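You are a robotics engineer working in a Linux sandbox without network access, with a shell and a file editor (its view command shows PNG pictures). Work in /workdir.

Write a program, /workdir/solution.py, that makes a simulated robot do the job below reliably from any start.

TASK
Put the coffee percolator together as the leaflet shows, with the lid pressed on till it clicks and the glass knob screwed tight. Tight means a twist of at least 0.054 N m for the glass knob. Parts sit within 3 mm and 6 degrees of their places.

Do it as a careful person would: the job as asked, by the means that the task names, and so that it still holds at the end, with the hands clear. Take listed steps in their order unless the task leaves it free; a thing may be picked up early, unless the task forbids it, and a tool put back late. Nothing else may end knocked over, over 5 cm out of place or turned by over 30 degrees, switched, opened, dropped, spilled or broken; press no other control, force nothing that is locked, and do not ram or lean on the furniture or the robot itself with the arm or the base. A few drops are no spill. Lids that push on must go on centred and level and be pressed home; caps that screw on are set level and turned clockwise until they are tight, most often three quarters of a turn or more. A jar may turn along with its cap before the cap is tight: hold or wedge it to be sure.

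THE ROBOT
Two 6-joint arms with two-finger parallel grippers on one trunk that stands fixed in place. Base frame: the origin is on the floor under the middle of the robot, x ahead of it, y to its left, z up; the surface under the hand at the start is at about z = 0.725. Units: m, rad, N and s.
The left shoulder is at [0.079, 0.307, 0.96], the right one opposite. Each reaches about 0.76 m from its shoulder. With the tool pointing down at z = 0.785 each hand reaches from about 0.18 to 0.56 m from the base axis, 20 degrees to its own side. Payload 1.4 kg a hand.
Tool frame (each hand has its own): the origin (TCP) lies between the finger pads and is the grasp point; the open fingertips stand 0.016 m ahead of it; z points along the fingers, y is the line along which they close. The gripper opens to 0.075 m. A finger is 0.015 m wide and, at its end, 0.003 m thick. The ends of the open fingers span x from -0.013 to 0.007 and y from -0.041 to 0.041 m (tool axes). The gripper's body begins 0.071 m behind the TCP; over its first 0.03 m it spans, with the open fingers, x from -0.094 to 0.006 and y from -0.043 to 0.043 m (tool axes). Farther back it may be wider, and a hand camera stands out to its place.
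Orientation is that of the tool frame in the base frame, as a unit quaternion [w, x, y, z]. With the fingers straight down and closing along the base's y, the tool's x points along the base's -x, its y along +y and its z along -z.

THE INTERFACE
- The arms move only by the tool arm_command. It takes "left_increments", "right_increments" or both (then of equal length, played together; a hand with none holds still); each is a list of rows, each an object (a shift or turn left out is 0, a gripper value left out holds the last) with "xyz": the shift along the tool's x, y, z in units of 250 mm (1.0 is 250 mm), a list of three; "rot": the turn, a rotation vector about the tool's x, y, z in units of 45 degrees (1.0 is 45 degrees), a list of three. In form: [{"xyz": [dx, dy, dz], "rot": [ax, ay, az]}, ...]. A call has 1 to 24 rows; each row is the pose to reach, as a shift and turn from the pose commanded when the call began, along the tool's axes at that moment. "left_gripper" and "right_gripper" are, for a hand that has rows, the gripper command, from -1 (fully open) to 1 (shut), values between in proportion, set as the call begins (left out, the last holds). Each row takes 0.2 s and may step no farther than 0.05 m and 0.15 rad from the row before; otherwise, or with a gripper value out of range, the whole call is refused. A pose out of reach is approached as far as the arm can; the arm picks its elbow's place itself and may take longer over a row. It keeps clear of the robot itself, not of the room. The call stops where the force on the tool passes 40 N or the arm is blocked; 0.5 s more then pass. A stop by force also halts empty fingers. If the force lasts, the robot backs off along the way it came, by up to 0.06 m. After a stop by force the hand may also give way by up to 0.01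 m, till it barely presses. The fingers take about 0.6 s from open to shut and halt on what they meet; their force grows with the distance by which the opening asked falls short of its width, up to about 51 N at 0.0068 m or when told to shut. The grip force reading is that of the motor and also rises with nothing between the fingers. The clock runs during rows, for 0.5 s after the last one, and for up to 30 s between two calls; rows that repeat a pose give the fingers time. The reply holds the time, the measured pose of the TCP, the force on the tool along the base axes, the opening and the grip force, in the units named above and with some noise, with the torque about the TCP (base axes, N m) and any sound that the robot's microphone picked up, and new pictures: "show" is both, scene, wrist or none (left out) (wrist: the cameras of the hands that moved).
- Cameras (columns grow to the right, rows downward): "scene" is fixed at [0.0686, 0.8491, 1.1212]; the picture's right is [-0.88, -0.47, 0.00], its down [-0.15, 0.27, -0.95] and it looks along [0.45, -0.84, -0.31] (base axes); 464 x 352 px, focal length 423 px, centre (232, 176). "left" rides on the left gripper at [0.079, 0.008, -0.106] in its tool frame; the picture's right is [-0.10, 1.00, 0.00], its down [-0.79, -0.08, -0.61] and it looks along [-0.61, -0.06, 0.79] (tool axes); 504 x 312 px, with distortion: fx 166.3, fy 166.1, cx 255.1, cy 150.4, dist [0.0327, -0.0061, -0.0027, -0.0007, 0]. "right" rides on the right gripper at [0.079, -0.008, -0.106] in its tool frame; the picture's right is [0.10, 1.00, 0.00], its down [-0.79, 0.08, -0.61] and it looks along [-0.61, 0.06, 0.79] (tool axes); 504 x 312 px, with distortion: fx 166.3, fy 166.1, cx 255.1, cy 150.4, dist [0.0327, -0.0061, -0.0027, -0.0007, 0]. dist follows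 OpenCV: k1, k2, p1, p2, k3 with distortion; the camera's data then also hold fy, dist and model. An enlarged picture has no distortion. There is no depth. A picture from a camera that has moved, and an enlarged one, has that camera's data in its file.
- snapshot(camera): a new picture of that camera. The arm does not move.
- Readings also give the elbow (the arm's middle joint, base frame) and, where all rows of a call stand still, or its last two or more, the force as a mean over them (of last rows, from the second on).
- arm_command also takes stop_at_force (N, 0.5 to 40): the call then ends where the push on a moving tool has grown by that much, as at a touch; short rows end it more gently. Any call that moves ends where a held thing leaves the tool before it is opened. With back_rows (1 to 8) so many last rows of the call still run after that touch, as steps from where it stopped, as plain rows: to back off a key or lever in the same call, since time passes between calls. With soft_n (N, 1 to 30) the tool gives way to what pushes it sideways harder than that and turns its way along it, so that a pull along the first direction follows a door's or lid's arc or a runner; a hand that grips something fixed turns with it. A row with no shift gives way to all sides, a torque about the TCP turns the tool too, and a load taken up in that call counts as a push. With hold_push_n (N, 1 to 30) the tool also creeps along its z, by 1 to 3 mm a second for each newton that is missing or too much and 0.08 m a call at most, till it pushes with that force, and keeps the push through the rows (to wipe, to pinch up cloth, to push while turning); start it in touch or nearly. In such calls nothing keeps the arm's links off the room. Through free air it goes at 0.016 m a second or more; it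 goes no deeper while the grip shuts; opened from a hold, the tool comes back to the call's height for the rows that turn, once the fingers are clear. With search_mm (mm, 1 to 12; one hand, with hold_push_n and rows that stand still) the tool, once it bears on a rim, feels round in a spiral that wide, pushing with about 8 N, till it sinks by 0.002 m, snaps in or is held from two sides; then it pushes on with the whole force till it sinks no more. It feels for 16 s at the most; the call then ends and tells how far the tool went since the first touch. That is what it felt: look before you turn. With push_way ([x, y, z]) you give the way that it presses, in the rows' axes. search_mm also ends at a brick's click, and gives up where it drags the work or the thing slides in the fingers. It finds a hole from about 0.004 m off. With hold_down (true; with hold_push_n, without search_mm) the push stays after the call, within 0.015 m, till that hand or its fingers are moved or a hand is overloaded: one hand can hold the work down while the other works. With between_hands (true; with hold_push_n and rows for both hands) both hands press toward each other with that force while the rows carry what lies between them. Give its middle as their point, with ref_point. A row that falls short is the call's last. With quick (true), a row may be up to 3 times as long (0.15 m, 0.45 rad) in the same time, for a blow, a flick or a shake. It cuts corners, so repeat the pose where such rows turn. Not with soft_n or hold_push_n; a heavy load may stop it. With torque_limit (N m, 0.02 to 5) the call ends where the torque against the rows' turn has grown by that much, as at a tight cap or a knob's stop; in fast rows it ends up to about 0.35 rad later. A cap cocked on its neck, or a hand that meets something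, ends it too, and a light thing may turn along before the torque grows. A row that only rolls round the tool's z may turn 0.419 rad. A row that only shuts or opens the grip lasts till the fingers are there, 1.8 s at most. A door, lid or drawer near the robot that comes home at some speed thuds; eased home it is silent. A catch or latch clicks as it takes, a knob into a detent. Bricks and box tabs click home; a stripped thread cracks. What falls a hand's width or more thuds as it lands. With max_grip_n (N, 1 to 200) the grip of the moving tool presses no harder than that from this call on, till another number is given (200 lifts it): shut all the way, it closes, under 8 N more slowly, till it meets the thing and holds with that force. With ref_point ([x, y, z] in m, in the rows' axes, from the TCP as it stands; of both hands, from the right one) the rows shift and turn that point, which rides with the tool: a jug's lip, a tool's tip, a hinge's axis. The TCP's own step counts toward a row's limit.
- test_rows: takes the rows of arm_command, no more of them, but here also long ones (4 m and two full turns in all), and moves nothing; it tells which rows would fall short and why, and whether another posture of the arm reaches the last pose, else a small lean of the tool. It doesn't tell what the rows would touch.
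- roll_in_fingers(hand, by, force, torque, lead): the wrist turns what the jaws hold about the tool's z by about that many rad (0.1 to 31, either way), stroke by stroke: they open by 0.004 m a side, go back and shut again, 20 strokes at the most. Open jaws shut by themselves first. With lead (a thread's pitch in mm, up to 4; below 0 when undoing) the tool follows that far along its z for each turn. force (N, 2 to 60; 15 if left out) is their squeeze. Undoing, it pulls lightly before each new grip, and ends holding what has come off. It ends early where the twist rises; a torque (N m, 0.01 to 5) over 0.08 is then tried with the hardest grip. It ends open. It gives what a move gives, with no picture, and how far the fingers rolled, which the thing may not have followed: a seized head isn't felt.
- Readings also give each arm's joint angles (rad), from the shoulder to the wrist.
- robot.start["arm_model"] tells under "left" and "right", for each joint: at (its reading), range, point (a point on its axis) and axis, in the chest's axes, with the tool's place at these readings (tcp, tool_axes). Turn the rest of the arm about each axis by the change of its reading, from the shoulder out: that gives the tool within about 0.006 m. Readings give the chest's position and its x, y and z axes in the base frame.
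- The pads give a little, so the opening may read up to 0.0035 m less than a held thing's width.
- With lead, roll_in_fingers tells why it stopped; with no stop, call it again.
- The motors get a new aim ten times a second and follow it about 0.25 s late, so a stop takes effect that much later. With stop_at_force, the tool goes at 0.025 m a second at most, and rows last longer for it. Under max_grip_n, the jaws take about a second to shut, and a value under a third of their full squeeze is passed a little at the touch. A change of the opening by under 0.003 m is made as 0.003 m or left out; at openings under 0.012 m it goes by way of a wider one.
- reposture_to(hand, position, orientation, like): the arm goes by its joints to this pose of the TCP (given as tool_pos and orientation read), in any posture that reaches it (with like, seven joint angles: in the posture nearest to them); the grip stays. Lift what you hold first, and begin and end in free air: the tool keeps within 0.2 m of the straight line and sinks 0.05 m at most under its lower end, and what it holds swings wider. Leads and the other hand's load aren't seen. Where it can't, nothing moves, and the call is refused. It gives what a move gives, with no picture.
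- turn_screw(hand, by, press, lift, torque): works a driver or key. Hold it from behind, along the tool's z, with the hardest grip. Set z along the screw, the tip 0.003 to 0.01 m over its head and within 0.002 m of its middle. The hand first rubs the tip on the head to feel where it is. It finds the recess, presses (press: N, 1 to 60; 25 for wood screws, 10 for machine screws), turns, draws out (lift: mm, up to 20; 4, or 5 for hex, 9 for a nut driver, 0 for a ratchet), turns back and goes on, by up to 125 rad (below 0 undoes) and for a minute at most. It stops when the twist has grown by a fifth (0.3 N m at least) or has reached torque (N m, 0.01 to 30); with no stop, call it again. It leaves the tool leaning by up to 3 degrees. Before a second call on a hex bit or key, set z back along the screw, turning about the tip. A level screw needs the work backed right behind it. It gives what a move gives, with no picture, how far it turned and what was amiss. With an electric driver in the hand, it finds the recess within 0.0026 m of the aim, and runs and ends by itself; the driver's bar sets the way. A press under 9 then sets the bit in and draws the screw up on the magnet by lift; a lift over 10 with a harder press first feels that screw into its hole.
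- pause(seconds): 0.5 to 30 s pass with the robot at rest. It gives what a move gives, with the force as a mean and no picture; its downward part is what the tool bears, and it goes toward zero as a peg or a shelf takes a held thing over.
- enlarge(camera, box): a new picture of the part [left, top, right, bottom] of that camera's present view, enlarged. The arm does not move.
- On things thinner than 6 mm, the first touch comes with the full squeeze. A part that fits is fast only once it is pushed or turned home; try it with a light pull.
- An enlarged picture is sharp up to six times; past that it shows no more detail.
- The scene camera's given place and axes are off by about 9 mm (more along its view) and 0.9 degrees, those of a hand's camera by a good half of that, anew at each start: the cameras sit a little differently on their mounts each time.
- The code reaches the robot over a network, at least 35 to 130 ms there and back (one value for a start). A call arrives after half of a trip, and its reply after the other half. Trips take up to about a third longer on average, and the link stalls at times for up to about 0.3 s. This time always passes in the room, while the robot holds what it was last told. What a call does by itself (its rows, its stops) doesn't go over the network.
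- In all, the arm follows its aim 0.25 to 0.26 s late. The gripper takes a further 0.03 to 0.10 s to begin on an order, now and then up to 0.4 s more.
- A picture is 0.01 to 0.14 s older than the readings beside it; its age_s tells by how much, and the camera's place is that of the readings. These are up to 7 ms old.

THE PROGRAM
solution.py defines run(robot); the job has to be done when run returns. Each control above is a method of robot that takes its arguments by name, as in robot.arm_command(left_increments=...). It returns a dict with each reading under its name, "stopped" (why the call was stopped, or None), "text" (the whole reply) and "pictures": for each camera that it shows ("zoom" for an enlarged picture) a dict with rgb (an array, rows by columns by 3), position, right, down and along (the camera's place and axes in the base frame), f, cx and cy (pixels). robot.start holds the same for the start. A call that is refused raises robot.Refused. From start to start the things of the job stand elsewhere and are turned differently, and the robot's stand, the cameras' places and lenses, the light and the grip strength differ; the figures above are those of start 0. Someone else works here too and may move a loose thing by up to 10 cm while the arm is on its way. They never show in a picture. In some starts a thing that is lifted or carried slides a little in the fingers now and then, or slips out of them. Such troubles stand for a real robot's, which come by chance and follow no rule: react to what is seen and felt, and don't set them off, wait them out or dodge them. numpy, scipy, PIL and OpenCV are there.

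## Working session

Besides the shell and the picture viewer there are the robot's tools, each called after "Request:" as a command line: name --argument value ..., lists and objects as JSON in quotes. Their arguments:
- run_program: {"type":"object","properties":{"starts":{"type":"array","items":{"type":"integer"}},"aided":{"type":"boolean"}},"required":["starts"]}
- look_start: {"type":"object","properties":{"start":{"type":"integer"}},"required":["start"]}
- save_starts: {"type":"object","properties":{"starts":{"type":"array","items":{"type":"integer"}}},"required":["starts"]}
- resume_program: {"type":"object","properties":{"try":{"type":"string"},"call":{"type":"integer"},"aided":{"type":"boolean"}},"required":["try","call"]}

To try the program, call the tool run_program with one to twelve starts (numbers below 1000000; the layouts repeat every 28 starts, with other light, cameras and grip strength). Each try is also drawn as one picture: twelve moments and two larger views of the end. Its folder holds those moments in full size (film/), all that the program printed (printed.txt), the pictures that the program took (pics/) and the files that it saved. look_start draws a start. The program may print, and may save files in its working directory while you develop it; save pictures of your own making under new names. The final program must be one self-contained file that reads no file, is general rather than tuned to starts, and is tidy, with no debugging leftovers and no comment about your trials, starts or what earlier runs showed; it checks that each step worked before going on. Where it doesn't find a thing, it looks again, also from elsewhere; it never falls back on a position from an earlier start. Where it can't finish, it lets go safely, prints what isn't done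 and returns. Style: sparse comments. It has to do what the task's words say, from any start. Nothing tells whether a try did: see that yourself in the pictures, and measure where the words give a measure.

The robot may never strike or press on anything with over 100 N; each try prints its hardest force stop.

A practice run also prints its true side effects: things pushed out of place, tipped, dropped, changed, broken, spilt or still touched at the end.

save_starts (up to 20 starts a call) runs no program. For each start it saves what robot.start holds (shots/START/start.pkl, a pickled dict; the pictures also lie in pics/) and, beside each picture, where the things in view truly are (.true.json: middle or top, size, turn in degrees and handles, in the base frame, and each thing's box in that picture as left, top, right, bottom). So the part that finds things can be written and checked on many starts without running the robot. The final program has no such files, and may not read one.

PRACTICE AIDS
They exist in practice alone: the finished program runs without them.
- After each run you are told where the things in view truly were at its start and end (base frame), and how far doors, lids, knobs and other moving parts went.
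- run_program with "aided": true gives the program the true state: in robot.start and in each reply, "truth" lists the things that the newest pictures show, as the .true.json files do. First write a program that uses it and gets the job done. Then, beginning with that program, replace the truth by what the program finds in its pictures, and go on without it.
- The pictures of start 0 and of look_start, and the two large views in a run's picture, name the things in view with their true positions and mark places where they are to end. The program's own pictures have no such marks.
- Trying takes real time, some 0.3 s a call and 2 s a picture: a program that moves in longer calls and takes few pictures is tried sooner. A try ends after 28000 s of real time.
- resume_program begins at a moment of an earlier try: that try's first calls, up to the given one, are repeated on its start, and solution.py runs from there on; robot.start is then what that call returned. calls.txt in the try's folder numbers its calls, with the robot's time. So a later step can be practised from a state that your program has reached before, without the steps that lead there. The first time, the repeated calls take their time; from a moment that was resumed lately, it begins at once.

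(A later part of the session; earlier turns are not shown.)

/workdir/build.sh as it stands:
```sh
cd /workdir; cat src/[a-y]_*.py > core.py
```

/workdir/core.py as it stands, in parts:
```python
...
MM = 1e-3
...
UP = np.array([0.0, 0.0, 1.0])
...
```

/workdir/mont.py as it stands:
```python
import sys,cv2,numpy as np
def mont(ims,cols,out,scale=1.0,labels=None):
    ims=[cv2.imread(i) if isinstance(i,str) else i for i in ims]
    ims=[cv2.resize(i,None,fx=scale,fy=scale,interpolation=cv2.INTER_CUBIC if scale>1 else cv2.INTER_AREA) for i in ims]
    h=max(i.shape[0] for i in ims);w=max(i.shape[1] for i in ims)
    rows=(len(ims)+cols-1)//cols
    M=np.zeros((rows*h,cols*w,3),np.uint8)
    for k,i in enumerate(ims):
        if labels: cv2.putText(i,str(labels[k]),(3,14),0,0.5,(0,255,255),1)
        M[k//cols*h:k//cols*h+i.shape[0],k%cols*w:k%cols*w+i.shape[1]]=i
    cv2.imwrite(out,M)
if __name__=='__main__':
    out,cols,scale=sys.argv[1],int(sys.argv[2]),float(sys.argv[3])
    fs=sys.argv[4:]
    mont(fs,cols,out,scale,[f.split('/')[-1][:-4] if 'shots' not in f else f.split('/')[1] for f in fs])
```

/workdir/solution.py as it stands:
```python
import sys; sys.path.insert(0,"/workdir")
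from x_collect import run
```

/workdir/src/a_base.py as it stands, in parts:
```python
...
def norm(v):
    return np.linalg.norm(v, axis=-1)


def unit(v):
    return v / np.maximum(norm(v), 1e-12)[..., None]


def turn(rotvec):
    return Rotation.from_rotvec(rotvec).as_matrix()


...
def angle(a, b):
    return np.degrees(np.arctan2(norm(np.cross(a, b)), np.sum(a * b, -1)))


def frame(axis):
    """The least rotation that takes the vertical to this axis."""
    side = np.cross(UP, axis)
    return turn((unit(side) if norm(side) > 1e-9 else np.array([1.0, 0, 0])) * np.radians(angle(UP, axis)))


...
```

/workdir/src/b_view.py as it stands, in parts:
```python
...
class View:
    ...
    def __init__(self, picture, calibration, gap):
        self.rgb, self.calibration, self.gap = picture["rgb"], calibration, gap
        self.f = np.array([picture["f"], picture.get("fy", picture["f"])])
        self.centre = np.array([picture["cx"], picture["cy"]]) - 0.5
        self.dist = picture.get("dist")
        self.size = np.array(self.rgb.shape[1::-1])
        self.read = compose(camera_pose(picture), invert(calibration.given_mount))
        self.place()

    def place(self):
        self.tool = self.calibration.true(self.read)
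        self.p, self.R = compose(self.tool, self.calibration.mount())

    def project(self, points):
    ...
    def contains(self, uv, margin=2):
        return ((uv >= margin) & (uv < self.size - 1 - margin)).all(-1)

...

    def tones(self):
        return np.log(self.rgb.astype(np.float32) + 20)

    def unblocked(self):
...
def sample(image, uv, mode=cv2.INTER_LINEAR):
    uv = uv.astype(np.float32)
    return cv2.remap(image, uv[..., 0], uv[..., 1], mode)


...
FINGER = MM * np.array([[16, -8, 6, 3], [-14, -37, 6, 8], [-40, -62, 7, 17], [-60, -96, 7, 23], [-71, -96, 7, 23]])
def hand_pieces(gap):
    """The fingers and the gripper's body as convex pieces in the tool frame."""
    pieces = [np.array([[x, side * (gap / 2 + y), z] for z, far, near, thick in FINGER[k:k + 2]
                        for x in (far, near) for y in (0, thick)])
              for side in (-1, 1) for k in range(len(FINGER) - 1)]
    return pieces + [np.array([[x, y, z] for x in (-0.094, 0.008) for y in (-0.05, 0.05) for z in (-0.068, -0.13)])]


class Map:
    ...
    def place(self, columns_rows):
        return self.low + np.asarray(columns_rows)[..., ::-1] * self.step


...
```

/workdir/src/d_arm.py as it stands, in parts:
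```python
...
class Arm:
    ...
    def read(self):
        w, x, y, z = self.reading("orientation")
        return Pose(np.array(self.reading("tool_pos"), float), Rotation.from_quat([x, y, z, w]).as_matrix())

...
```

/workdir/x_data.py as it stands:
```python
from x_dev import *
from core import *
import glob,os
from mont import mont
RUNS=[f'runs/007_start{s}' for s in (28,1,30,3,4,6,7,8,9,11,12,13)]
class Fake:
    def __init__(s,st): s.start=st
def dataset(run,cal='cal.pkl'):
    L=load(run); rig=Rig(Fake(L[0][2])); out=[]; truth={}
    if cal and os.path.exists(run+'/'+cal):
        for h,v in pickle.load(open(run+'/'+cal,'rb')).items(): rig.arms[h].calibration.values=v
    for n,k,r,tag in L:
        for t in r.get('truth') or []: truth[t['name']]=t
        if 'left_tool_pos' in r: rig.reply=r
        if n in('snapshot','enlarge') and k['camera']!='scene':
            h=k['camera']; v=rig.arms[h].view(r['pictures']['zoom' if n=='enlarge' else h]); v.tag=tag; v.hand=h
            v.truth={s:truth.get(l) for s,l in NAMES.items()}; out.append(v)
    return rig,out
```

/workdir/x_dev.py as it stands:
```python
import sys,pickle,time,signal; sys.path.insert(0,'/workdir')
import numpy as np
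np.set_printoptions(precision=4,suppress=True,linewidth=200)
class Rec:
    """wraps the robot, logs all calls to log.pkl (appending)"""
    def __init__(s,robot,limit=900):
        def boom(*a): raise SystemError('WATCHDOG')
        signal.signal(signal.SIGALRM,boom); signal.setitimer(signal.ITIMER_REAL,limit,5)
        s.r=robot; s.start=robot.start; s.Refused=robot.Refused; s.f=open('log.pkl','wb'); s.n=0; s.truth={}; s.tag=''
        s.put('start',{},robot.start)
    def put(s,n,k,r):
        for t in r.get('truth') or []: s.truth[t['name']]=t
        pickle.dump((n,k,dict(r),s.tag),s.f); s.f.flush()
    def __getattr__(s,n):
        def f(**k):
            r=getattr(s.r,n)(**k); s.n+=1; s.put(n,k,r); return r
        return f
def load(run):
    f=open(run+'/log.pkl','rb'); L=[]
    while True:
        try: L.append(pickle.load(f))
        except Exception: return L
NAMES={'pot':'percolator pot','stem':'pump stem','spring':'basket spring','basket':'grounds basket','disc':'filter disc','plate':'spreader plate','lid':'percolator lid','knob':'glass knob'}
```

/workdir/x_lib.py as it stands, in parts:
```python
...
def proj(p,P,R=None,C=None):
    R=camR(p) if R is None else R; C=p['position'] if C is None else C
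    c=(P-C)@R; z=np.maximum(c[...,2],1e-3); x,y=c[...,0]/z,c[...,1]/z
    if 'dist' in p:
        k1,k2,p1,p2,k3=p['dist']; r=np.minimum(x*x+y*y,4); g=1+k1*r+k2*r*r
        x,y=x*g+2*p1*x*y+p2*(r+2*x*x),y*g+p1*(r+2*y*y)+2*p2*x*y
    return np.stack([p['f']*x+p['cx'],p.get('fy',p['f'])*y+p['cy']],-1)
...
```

View /workdir/v/a.png

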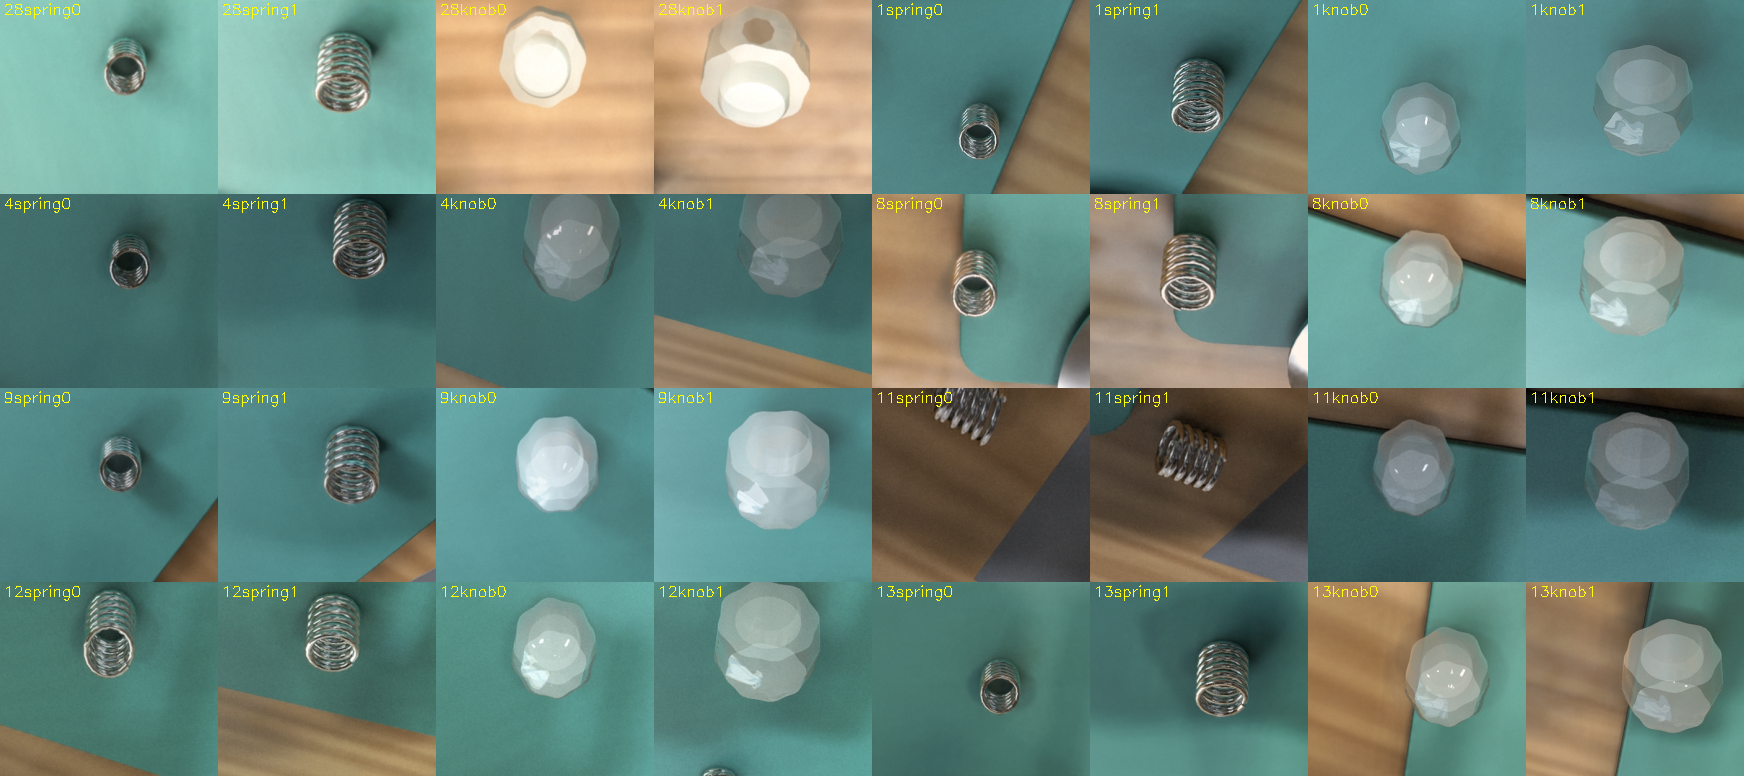

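View /workdir/v/b.png

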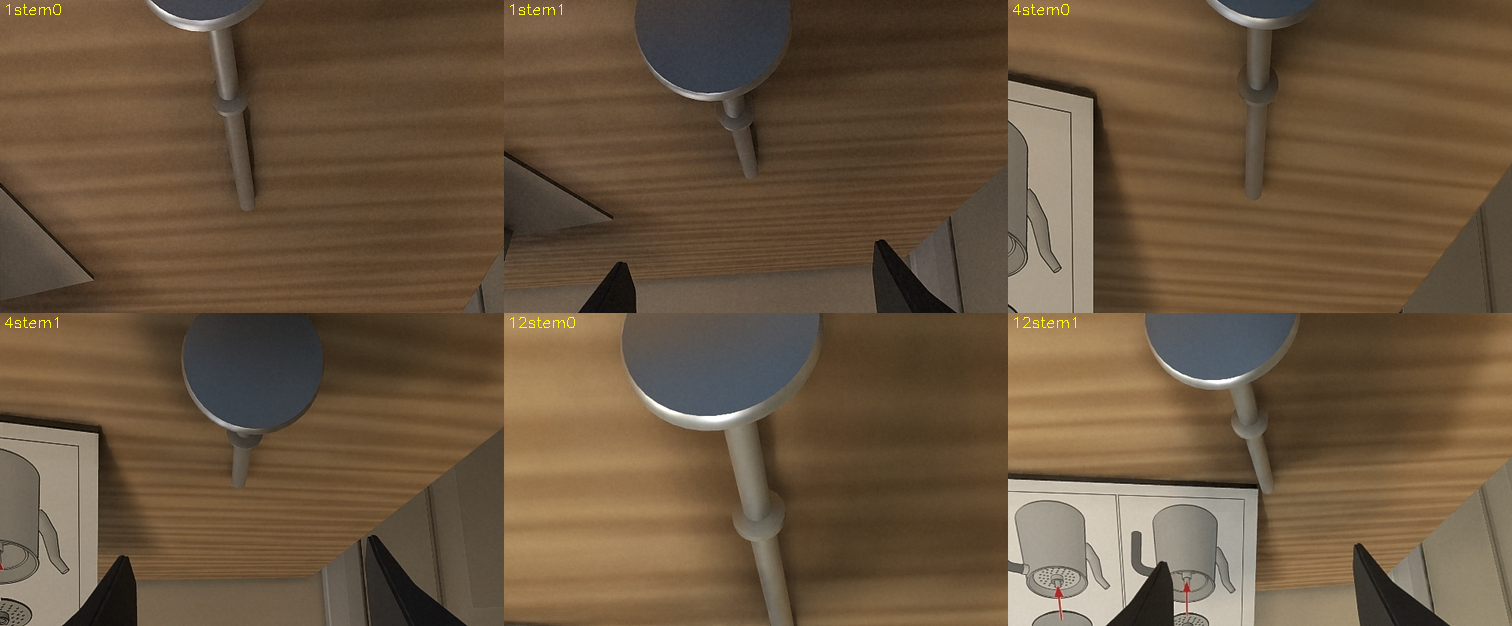

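```bash
cd /workdir; cat > src/c1_fit.py <<'E'


# ---------------------------------------------------------------- fitting round parts to edges

class Shape:
    """A solid of revolution (mm): its section, the circles that show as edges, the walls that show in outline."""
    GRAIN = 0.25 * MM

    def __init__(self, name, section, circles, walls, blur=0.0, clear=False):
        self.name, self.blur, self.clear = name, blur * MM, clear
        self.section, self.circles, self.walls = (np.array(v, float) * MM for v in (section, circles, walls))
        self.radius, self.height = self.section.max(0)
        self.solid = np.zeros((int(self.height / self.GRAIN) + 3, int(self.radius / self.GRAIN) + 3), np.uint8)
        cv2.fillPoly(self.solid, [np.round(self.section / self.GRAIN + [0, 1]).astype(np.int32)], 1)

    def inside(self, local):
        r, z = np.hypot(local[..., 0], local[..., 1]) / self.GRAIN + 0.5, local[..., 2] / self.GRAIN + 1.5
        rows, columns = self.solid.shape
        return self.solid[np.clip(z, 0, rows - 1).astype(int), np.minimum(r, columns - 1).astype(int)] > 0

    def edges(self, eye):
        """Points, tangents and outward nudges of all edges as seen from this point, in the shape's frame."""
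        points, tangents, nudges = [], [], []
        for r, z in self.circles:
            a = np.linspace(0, 2 * np.pi, int(12 + 1500 * r), endpoint=False)
            points.append(np.c_[r * np.cos(a), r * np.sin(a), z + 0 * a])
            tangents.append(np.c_[-np.sin(a), np.cos(a), 0 * a])
            nudges.append(np.zeros((len(a), 3)))
        for r0, z0, r1, z1 in self.walls:
            c = (r0 + (r1 - r0) * (eye[2] - z0) / (z1 - z0)) / max(norm(eye[:2]), 1e-6)
            for side in (-1, 1) if abs(c) < 0.95 else ():
                a = np.arctan2(eye[1], eye[0]) + side * np.arccos(c)
                out = np.array([np.cos(a), np.sin(a), 0])
                foot, top = r0 * out + z0 * UP, r1 * out + z1 * UP
                n = int(np.clip(norm(top - foot) / (2.5 * MM), 4, 24))
                points.append(foot + (top - foot) * ((np.arange(n) + 0.5) / n)[:, None])
                tangents.append(np.tile(unit(top - foot), (n, 1)))
                nudges.append(np.tile(0.5 * MM * out, (n, 1)))
        return np.vstack(points), np.vstack(tangents), np.vstack(nudges)


class Body:
    """A shape at a place: p is the middle of its foot."""

    def __init__(self, shape, p, axis=UP, score=0.0):
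        self.shape, self.p, self.axis, self.score = shape, np.array(p, float), unit(np.array(axis, float)), score
        self.R = frame(self.axis)

    def at(self, height):
        return self.p + height * self.axis

    @property
    def middle(self):
        return self.at(self.shape.height / 2)

    @property
    def top(self):
        return self.at(self.shape.height)

    @property
    def tilt(self):
        return angle(self.axis, UP)

    def moved(self, motion):
        return Body(self.shape, motion.p + motion.R @ self.p, motion.R @ self.axis, self.score)

    def inside(self, points):
        return self.shape.inside((points - self.p) @ self.R)

    def hull(self):
        a = np.linspace(0, 2 * np.pi, 16, endpoint=False)
        return self.p + np.vstack([np.c_[r * np.cos(a), r * np.sin(a), z + 0 * a] for r, z in self.shape.section]) @ self.R.T

    def outline(self, view, others=(), hidden=True):
        """The edge points that this view can show, with their tangents."""
        points, tangents, nudges = (v @ self.R.T for v in self.shape.edges((view.p - self.p) @ self.R))
        points = points + self.p
        if not hidden:
            return points, tangents
        rays = (points + nudges)[:, None] + unit(view.p - points)[:, None] * np.arange(MM, 0.11, 0.6 * MM)[:, None]
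        blocked = in_fingers((rays[:, ::3] - view.tool.p) @ view.tool.R, view.gap, 1.2 * MM).any(1)
        for body in (*others, self):
            if not body.shape.clear:
                blocked |= body.inside(rays).sum(1) > 1
        return points[~blocked], tangents[~blocked]


def in_fingers(local, gap, room):
    x, y, z = local[..., 0], np.abs(local[..., 1]) - gap / 2, local[..., 2]
    far, near, thick = (np.interp(-z, -FINGER[:, 0], FINGER[:, k]) for k in (1, 2, 3))
    return (z < FINGER[0, 0] + room) & (x > far - room) & (x < near + room) & (y > -room) & (y < thick + room)


def normals(view, points, tangents):
    uv = view.project(points)
    along = unit(view.project(points + 1e-4 * tangents) - uv)
    return uv, along[:, ::-1] * [1, -1]


def edge_field(view, sigma):
    """Edge directions as doubled angles, with a strength that levels off."""
    tones = cv2.GaussianBlur(view.tones(), (0, 0), sigma)
    gx, gy = (cv2.Sobel(tones, cv2.CV_32F, dx, 1 - dx, scale=sigma / 8) for dx in (1, 0))
    xx, yy, xy = (gx * gx).mean(2), (gy * gy).mean(2), (gx * gy).mean(2)
    return np.dstack([xx - yy, 2 * xy]) / (xx + yy + 0.03 ** 2)[..., None]


def sweep(view, field, points, tangents, shifts):
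    """How well the outline lies on edges after each shift, and what share of it is in the picture."""
    keep = slice(None, None, len(points) // 130 + 1)
    points, tangents = points[keep], tangents[keep]
    n = normals(view, points, tangents)[1]
    doubled = np.c_[n[:, 0] ** 2 - n[:, 1] ** 2, 2 * n[:, 0] * n[:, 1]]
    uv = view.project(points + shifts[:, None])
    return (sample(field, uv) * doubled).sum(2).mean(1)


def find_edges(view, points, tangents, reach, sigma):
    """For each point: its normal, the offset (px) to the best edge along it, and that edge's strength."""
    uv, n = normals(view, points, tangents)
    step = sigma / 2
    s = np.arange(-int(reach / step) - 3, int(reach / step) + 4) * step
    tones = cv2.GaussianBlur(view.tones(), (0, 0), sigma * 0.8)
    strip = sum(sample(tones, (uv + n[:, ::-1] * [t, -t] * sigma)[:, None] + n[:, None] * s[:, None]) for t in (-2, 0, 2)) / 3
    slope = np.sqrt(((strip[:, 2:] - strip[:, :-2]) ** 2).mean(2))
    before, here, after = slope[:, :-2], slope[:, 1:-1], slope[:, 2:]
    strength = here ** 2 / (here ** 2 + 0.03 ** 2) * ((here >= before) & (here > after))
    s = s[2:-2]
    k = np.arange(len(uv)), (strength * here ** 0.2 * np.exp(-(s / reach) ** 2)).argmax(1)
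    offset = s[k[1]] + step * np.clip((before[k] - after[k]) / np.minimum(2 * (before[k] - 2 * here[k] + after[k]), -1e-9), -0.5, 0.5)
    return uv, n, offset, strength[k] * view.contains(uv, 3)


def refine(body, views, spread, reach=3 * MM, others=(), prior=None):
    """Pull a body onto the edges in the views. spread: how far it may lie from the prior, in x, y, z and tilt."""
    prior = prior or body
    pivot = body.shape.height / 2
    weights = 1 / np.array([*spread[:3], np.radians(spread[3]), np.radians(spread[3])]) ** 2
    for width in reach * np.array([1, 0.7, 0.45, 0.3, 0.15, 0, 0]):
        H, g, found, total = np.diag(weights), np.zeros(5), 0.0, 0
        data = []
        for view in views:
            points, tangents = body.outline(view, others)
            if len(points) < 8:
                continue
            pixel = view.pixel(body.middle)
            fine = max(1.0, body.shape.blur / pixel)
            span = max(width / pixel, 2.2 * fine)
            uv, n, offset, strength = find_edges(view, points, tangents, span, max(1.0, span / 5))
            motions = [*np.eye(3), *(np.cross(e, points - body.at(pivot)) for e in body.R.T[:2])]
            J = np.stack([((view.project(points + 1e-5 * m) - uv) * n).sum(1) / 1e-5 for m in motions], 1)
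            data.append((J, offset, strength, span))
            found += (strength * np.exp(-(offset / (1.5 * fine)) ** 2)).sum()
            total += max(view.contains(uv, 3).sum(), 0.6 * len(uv))
        if not data:
            return Body(body.shape, body.p, body.axis)
        off = np.r_[body.at(pivot) - prior.at(pivot), np.cross(prior.axis, body.axis) @ body.R[:, :2]]
        x = np.zeros(5)
        for _ in range(4):
            H, g = np.diag(weights), -weights * off
            for J, offset, strength, span in data:
                w = 0.3 * strength / ((0.3 * span) ** 2 + (offset - J @ x) ** 2)
                H, g = H + J.T @ (J * w[:, None]), g + J.T @ (w * offset)
            x = np.linalg.solve(H, g)
        axis = turn(body.R[:, :2] @ x[3:]) @ body.axis
        body = Body(body.shape, body.at(pivot) + x[:3] - pivot * axis, axis, found / total)
    return body


def peaks(scores, places, apart, count):
    chosen = []
    for k in np.argsort(-scores)[:400]:
        if all(norm(places[k] - places[j]) > apart for j in chosen):
            chosen.append(k)
            if len(chosen) == count:
                break
    return chosen


def grid(reach, step):
    axes = [np.arange(-int(r / step), int(r / step) + 1) * step for r in reach]
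    return np.stack(np.meshgrid(*axes, indexing="ij"), -1).reshape(-1, 3)


def locate(guesses, views, reach, spread, others=(), starts=3):
    """The best fit near any of these guesses, searched so far along x, y and z."""
    step = max(max(reach) / 14, 0.8 * MM)
    shifts = grid(reach, step)
    fields = [edge_field(v, max(1.0, 0.6 * step / v.pixel(guesses[0].middle))) for v in views]
    options = []
    for guess in guesses:
        outlines = [guess.outline(v, others) for v in views]
        scores = sum((sweep(v, f, *o, shifts) for v, f, o in zip(views, fields, outlines) if len(o[0]) > 8), 0 * shifts[:, 0])
        options += [(scores[k], guess, shifts[k]) for k in peaks(scores, shifts, 2.5 * step, starts)]
    options.sort(key=lambda option: -option[0])
    fits = [refine(Body(guess.shape, guess.p + shift, guess.axis), views, spread, max(1.5 * step, guess.shape.radius / 10), others, guess)
            for _, guess, shift in options[:starts + len(guesses) // 6]]
    return max(fits, key=lambda body: body.score)
E
cat > src/c2_parts.py <<'E'


# ---------------------------------------------------------------- the parts

POT = Shape("pot", [(0, 0), (52, 0), (47.5, 132), (48.5, 132), (48.5, 135), (45, 135), (49.5, 5), (0, 5)],
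            [(48.5, 135), (45, 135), (52, 0)], [(52, 2, 47.5, 130)])
STEM = Shape("pump stem", [(0, 0), (24, 0), (24, 2.5), (4, 10), (4, 53), (8, 53), (8, 55), (4, 55), (4, 138), (3.2, 142), (0, 142)],
             [(24, 0), (24, 2.5), (8, 55), (3.2, 142)], [(4, 12, 4, 52), (4, 57, 4, 137)])
SPRING = Shape("spring", [(6.5, 0), (8, 0), (8, 16), (6.5, 16)], [(8, 15.3), (6.5, 15.3), (8, 0.7)], [(8, 1, 8, 15)], blur=0.3)
BASKET = Shape("basket", [(4.8, 0), (35, 0), (35, 40), (33, 40), (33, 2), (7, 2), (7, 34), (4.8, 34)],
               [(35, 40), (33, 40), (35, 0), (6.2, 34), (4.8, 34)], [(35, 1, 35, 39)])
DISC = Shape("filter disc", [(9.5, 0), (27.5, 0), (27.5, 1.5), (12.5, 1.5), (12.5, 11), (9.5, 11)],
             [(27.5, 1), (12.5, 1.5), (12.5, 11), (9.5, 11)], [(12.5, 2, 12.5, 10)])
PLATE = Shape("spreader plate", [(5.5, 0), (31, 0), (31, 4), (37, 4), (37, 6), (9, 6), (9, 18), (5.5, 18)],
              [(37, 5.5), (9, 18), (5.5, 17), (9, 6)], [(9, 7, 9, 17)])
LID = Shape("lid", [(10, 0), (44, 0), (44, 7), (49, 7), (49, 9), (14, 21), (14, 33), (10, 33)],
            [(49, 8), (14, 33), (10.5, 33), (14, 21)], [(14, 22, 14, 32)])
KNOB = Shape("glass knob", [(0, 0), (10, 0), (10, 8), (15.4, 8), (14.5, 23), (7, 31), (0, 31)],
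             [(10, 0), (10, 8), (15.4, 8), (14, 24)], [(15.4, 9, 14.5, 22)], blur=0.5, clear=True)
E
python3 - <<'E'
s=open('/workdir/src/b_view.py').read()
s=s.replace("        self.place()\n\n    def place","        self.smoothed = {}\n        self.place()\n\n    def place")
s=s.replace("""    def tones(self):
        return np.log(self.rgb.astype(np.float32) + 20)
""","""    def tones(self, sigma):
        sigma = round(sigma, 1)
        if sigma not in self.smoothed:
            self.smoothed = dict(list(self.smoothed.items())[-4:])
            self.smoothed[sigma] = cv2.GaussianBlur(np.log(self.rgb.astype(np.float32) + 20), (0, 0), sigma)
        return self.smoothed[sigma]
""")
open('/workdir/src/b_view.py','w').write(s)
s=open('/workdir/src/c1_fit.py').read()
s=s.replace("cv2.GaussianBlur(view.tones(), (0, 0), sigma * 0.8)","view.tones(0.8 * sigma)").replace("cv2.GaussianBlur(view.tones(), (0, 0), sigma)","view.tones(sigma)")
open('/workdir/src/c1_fit.py','w').write(s)
E
cat >> x_data.py <<'E'
SH=dict(pot=POT,stem=STEM,spring=SPRING,basket=BASKET,disc=DISC,plate=PLATE,lid=LID,knob=KNOB)
def draw(v,bodies,scale=1.,gain=True,others=()):
    im=v.rgb[...,::-1].copy()
    if gain: im=(255*(im/255.)**.7).astype(np.uint8)
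    im=cv2.resize(im,None,fx=scale,fy=scale,interpolation=cv2.INTER_CUBIC)
    for b in bodies:
        for u in (v.project(b.outline(v,others)[0])+.5)*scale-.5: cv2.circle(im,(int(u[0]*16),int(u[1]*16)),16,(0,0,255),-1,cv2.LINE_AA,4)
    return im
def tbody(n,T):
    s=SH[n]; ax=-UP if T['tilt']>170 else UP
    return Body(s,np.array(T['centre'])-ax*s.height/2,ax)
E
sh build.sh; cat > x_t1.py <<'E'
from x_data import *
ims=[];lab=[]
for r in ('runs/007_start9',):
    for v in dataset(r)[1]:
        n=v.tag[:-1]
        if n in SH:
            t=time.time(); g=tbody(n,v.truth[n]); b=locate([g],[v],(.02,.02,0),(.02,.02,.005,15))
            print(v.tag,(b.middle-g.middle)*1000,round(b.tilt,1),round(b.score,2),round(time.time()-t,2))
            ims.append(draw(v,[b])); lab.append(v.tag)
mont(ims,4,'v/a.png',1,lab)
E
timeout 300 python3 x_t1.py
```

```text
Traceback (most recent call last):
  File "/workdir/x_t1.py", line 1, in <module>
    from x_data import *
  File "/workdir/x_data.py", line 19, in <module>
    SH=dict(pot=POT,stem=STEM,spring=SPRING,basket=BASKET,disc=DISC,plate=PLATE,lid=LID,knob=KNOB)
                ^^^
NameError: name 'POT' is not defined
```

View /workdir/v/a.png

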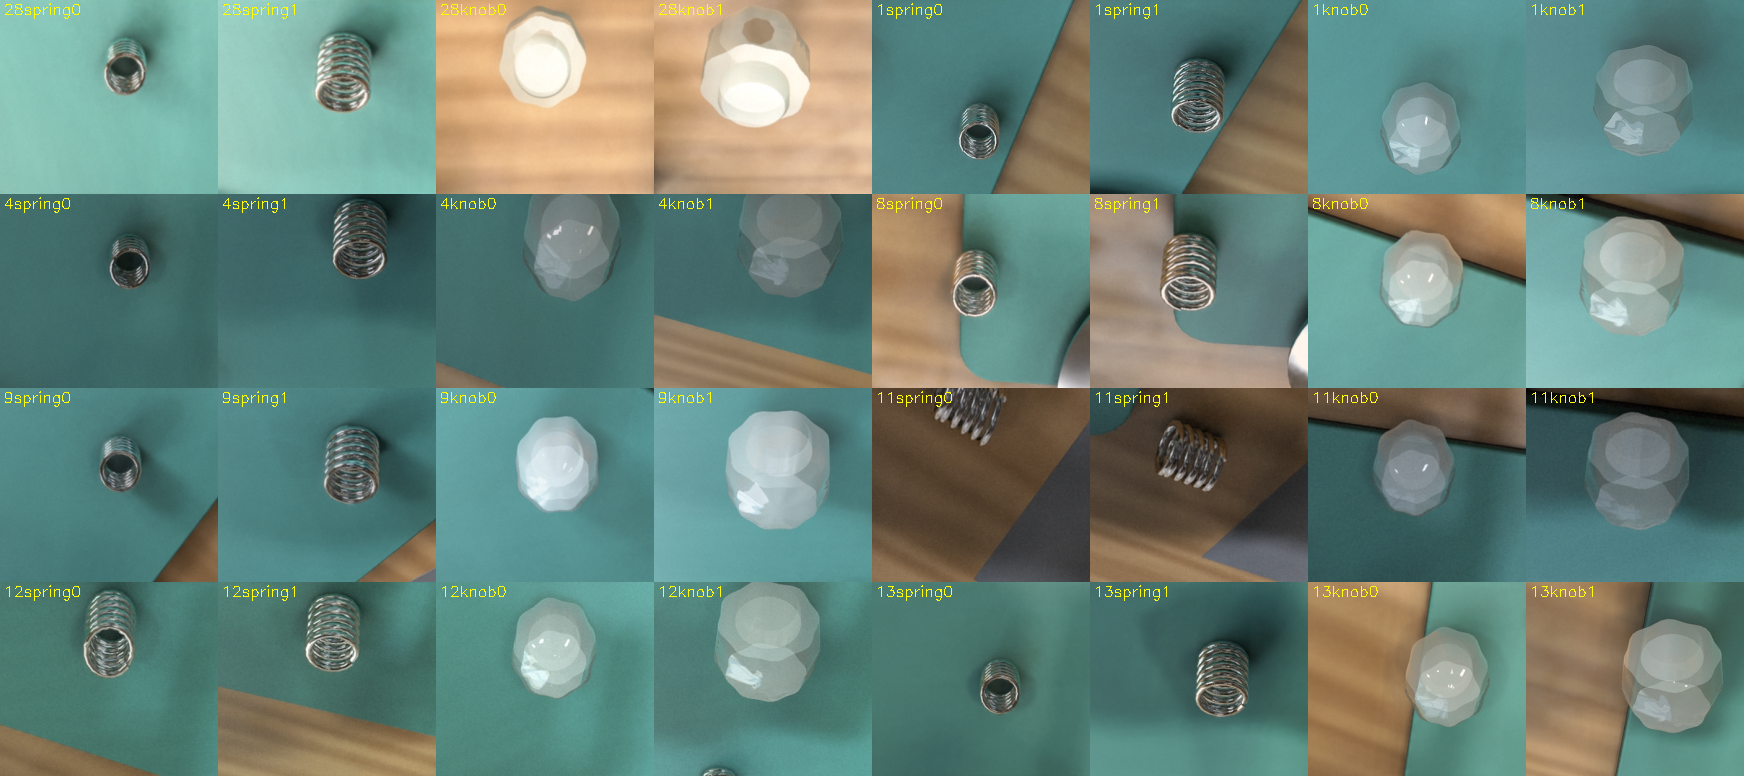

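```bash
cd /workdir; echo 'cd /workdir; cat src/*.py > core.py' > build.sh; sh build.sh; rm v/a.png; export OMP_NUM_THREADS=1; timeout 300 python3 x_t1.py
```

```text
pot0 [ 7.3892 -5.0864 -2.7446] 0.6 0.72 0.16
pot1 [ 7.4207 -4.9205 -2.9253] 0.5 0.71 0.16
stem0 [ 7.3848 -2.1062 -0.1421] 0.2 0.61 0.12
stem1 [ 7.1558 -2.2223 -0.2346] 0.0 0.57 0.13
basket0 [ 7.5322 -1.2879 -3.9216] 3.9 0.47 0.16
basket1 [10.2606  0.106  -4.4918] 2.2 0.5 0.17
plate0 [ 6.2003 -1.0797 -0.6804] 2.3 0.73 0.1
plate1 [ 5.4351 -1.2964 -0.1047] 1.3 0.66 0.1
lid0 [-10.0798  -1.1552  -1.1609] 3.7 0.52 0.11
lid1 [-14.345   -1.0643  -0.6558] 2.7 0.47 0.1
disc0 [-10.08    -1.6324  -1.6649] 11.2 0.48 0.11
disc1 [-9.8857 -1.8133 -3.6446] 9.8 0.56 0.11
spring0 [-6.3347  0.0313 -3.2766] 1.2 0.62 0.08
spring1 [-1.5237  7.0396 -9.6389] 1.5 0.77 0.08
knob0 [-9.0152 -0.2599  3.4581] 1.9 0.43 0.09
knob1 [-9.6776 -1.6529  2.8412] 1.3 0.44 0.09
```

View /workdir/v/a.png

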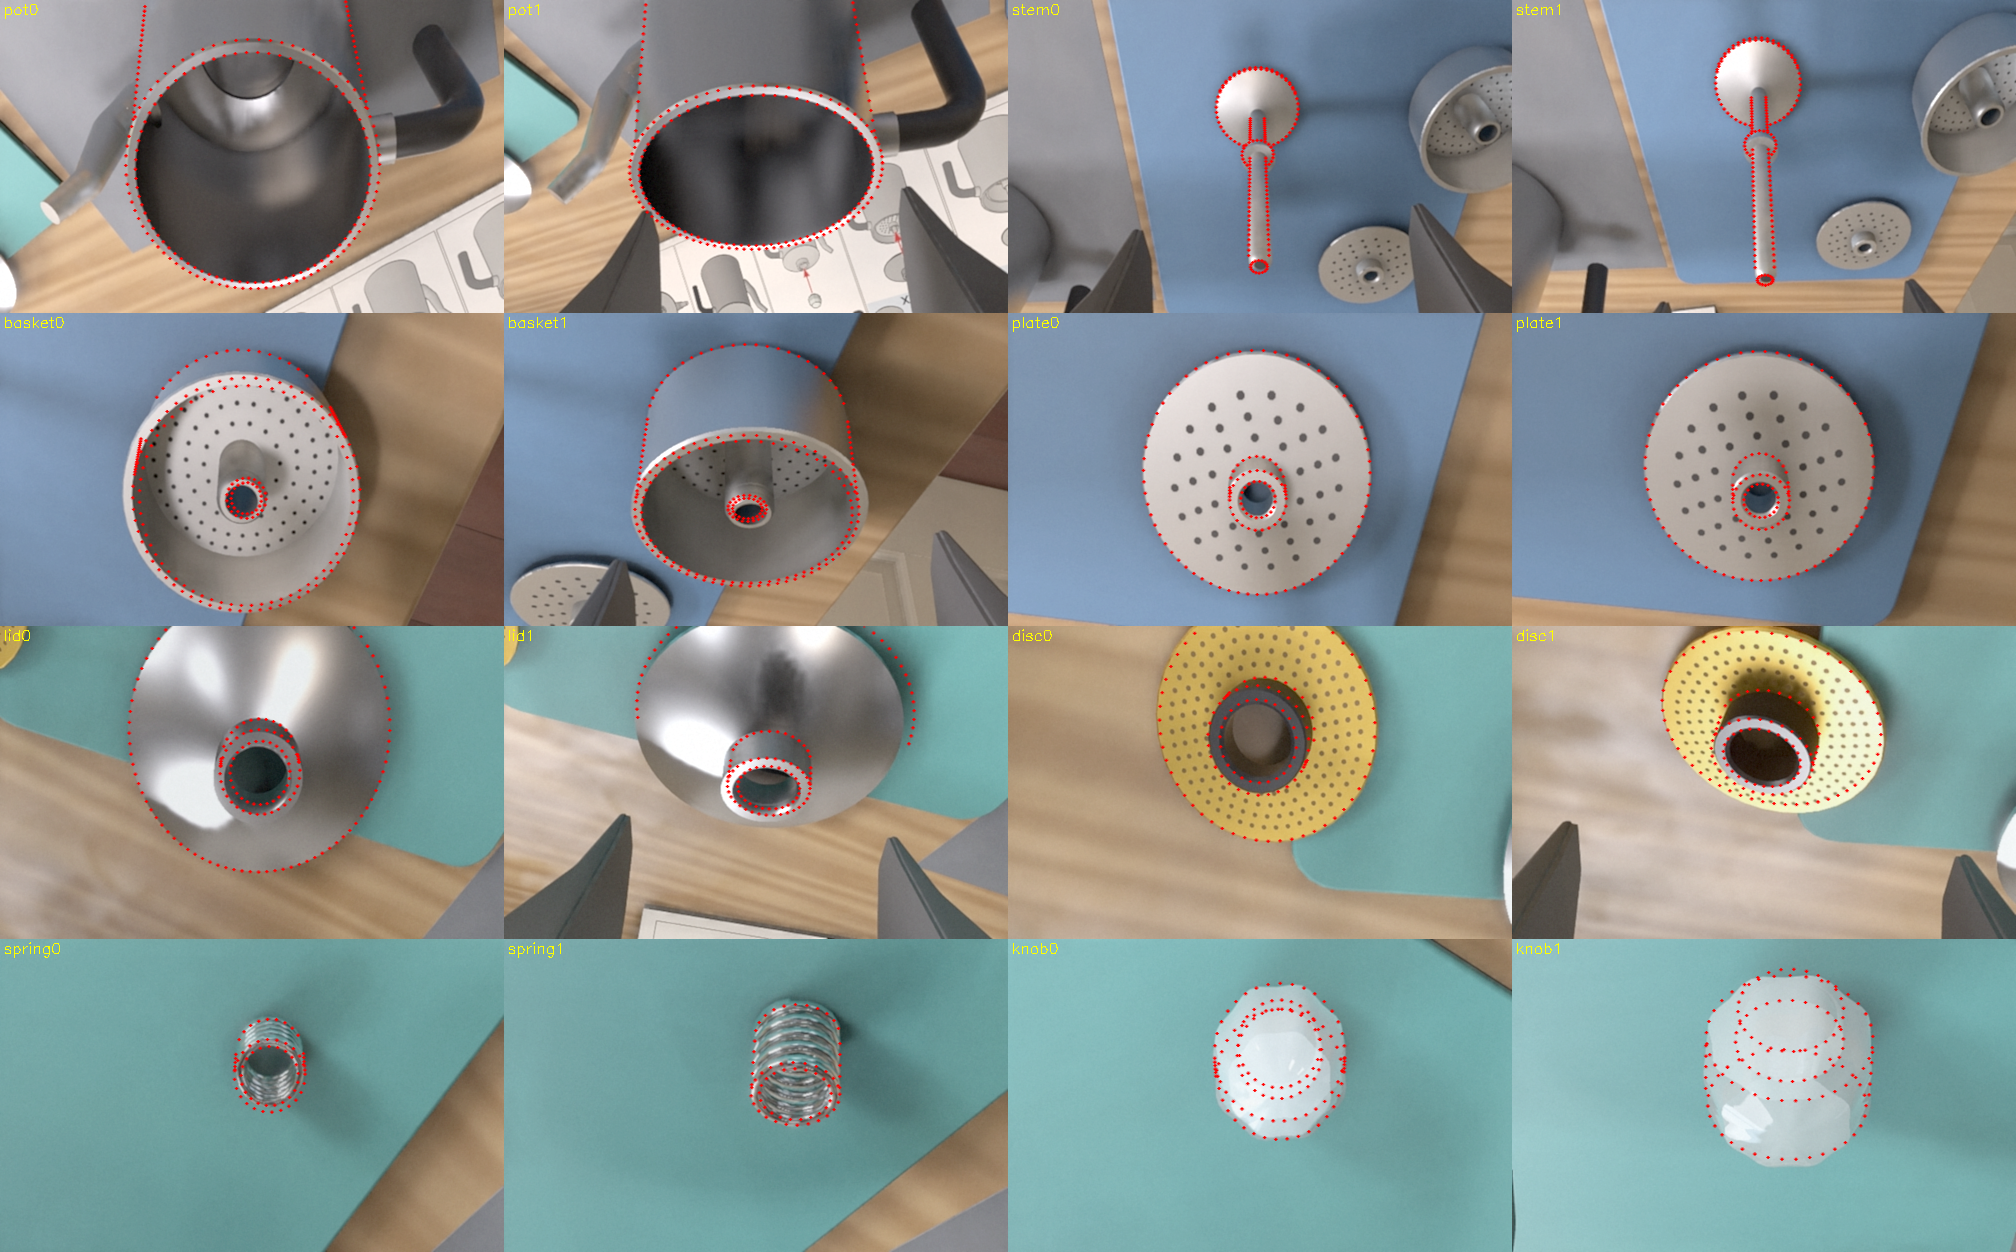

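```bash
cd /workdir; cat > x_side.py <<'E'
from x_dev import *
import x_lib
def run(robot):
    robot=Rec(robot,100); S=robot.start['pictures']['scene']
    for n,l in NAMES.items():
        T=robot.truth[l]; P=np.array(T['centre']); u,v=x_lib.proj(S,P); s=max(T['size'][1:])*.65+.008
        s=max(30,s*S['f']/((P-S['position'])@S['along'])); a=s*464/352
        u=np.clip(u,a,464-a); v=np.clip(v,s,352-s); robot.tag=n
        robot.enlarge(camera='scene',box=[int(u-a),int(v-s),int(u+a),int(v+s)])
    signal.setitimer(signal.ITIMER_REAL,1,5); t=time.time()
    for k in range(10**9):
        if time.time()-t>10: print('no watchdog'); break
E
echo 'import sys; sys.path.insert(0,"/workdir")
from x_side import run' > solution.py
python3 - <<'E'
from x_data import *
ims=[];lab=[]
for r in ('runs/007_start9','runs/007_start4'):
    for v in dataset(r)[1]:
        if v.tag=='finger' and v.hand=='left':
            im=(255*(v.rgb[...,::-1]/255.)**.55).astype(np.uint8).copy()
            for pc in hand_pieces(v.gap):
                for u in v.project(v.tool.p+pc@v.tool.R.T): cv2.circle(im,tuple(u.astype(int)),2,(0,0,255),-1)
            ims.append(im); lab.append(str(v.gap))
mont(ims,3,'v/a.png',1.2,lab)
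E
```

```text
(no output)
```

Request:
run_program --starts '[6,9]' --aided true

```text
start 6: the program crashed; ended at 0 s after 8 calls; force stops 0; side effects: none; picture: runs/008_start6/film.png
truly, at the start (base frame, m): percolator pot middle [0.419, 0.033, 0.792], turned 149.0 degrees; pump stem middle [0.501, 0.208, 0.804], turned 98.0 degrees; basket spring middle [0.334, -0.112, 0.732], turned 91.0 degrees; grounds basket middle [0.311, 0.292, 0.753], turned 26.0 degrees; filter disc middle [0.546, -0.321, 0.738], turned 176.0 degrees; spreader plate middle [0.604, 0.242, 0.742], turned 98.0 degrees; percolator lid middle [0.351, -0.282, 0.749], turned 21.0 degrees; glass knob middle [0.639, -0.191, 0.748], turned -12.0 degrees; blue prep board middle [0.453, 0.307, 0.729], turned -87.0 degrees; teal prep board middle [0.493, -0.212, 0.729], turned -93.0 degrees
truly, at the end (base frame, m): percolator pot middle [0.419, 0.033, 0.792], turned 149.0 degrees; pump stem middle [0.501, 0.208, 0.804], turned 98.0 degrees; basket spring middle [0.334, -0.112, 0.732], turned 91.0 degrees; grounds basket middle [0.311, 0.292, 0.753], turned 26.0 degrees; filter disc middle [0.546, -0.321, 0.738], turned 176.0 degrees; spreader plate middle [0.604, 0.242, 0.742], turned 98.0 degrees; percolator lid middle [0.351, -0.282, 0.749], turned 21.0 degrees; glass knob middle [0.639, -0.191, 0.748], turned -12.0 degrees; blue prep board middle [0.453, 0.307, 0.729], turned -87.0 degrees; teal prep board middle [0.493, -0.212, 0.729], turned -93.0 degrees
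Traceback (most recent call last):
  File "/workdir/x_side.py", line 12, in run
    if time.time()-t>10: print('no watchdog'); break
       ~~~~~~~~~^^
  File "/workdir/x_dev.py", line 7, in boom
    def boom(*a): raise SystemError('WATCHDOG')
                  ^^^^^^^^^^^^^^^^^^^^^^^^^^^^^
SystemError: WATCHDOG

start 9: the program crashed; ended at 1 s after 8 calls; force stops 0; side effects: none; picture: runs/008_start9/film.png
truly, at the start (base frame, m): percolator pot middle [0.519, 0.12, 0.792], turned 74.0 degrees; pump stem middle [0.429, 0.321, 0.804], turned -116.0 degrees; basket spring middle [0.363, -0.086, 0.741], turned -128.0 degrees; grounds basket middle [0.43, 0.445, 0.753], turned -175.0 degrees; filter disc middle [0.536, -0.252, 0.736], turned -4.0 degrees; spreader plate middle [0.55, 0.402, 0.742], turned -63.0 degrees; percolator lid middle [0.538, -0.135, 0.749], turned -105.0 degrees; glass knob middle [0.299, -0.161, 0.748], turned 85.0 degrees; teal prep board middle [0.412, -0.148, 0.729], turned -82.0 degrees; blue prep board middle [0.462, 0.354, 0.729], turned -91.0 degrees; yellow beaker middle [0.535, -0.4, 0.769], turned -90.0 degrees
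truly, at the end (base frame, m): percolator pot middle [0.519, 0.12, 0.792], turned 74.0 degrees; pump stem middle [0.429, 0.321, 0.804], turned -116.0 degrees; basket spring middle [0.363, -0.086, 0.741], turned -128.0 degrees; grounds basket middle [0.43, 0.445, 0.753], turned -175.0 degrees; filter disc middle [0.536, -0.252, 0.736], turned -4.0 degrees; spreader plate middle [0.55, 0.402, 0.742], turned -63.0 degrees; percolator lid middle [0.538, -0.135, 0.749], turned -105.0 degrees; glass knob middle [0.299, -0.161, 0.748], turned 85.0 degrees; teal prep board middle [0.412, -0.148, 0.729], turned -82.0 degrees; blue prep board middle [0.462, 0.354, 0.729], turned -91.0 degrees; yellow beaker middle [0.535, -0.4, 0.769], turned -90.0 degrees
Traceback (most recent call last):
  File "/workdir/x_side.py", line 12, in run
    if time.time()-t>10: print('no watchdog'); break
       ~~~~~~~~~^^
  File "/workdir/x_dev.py", line 7, in boom
    def boom(*a): raise SystemError('WATCHDOG')
                  ^^^^^^^^^^^^^^^^^^^^^^^^^^^^^
SystemError: WATCHDOG
```

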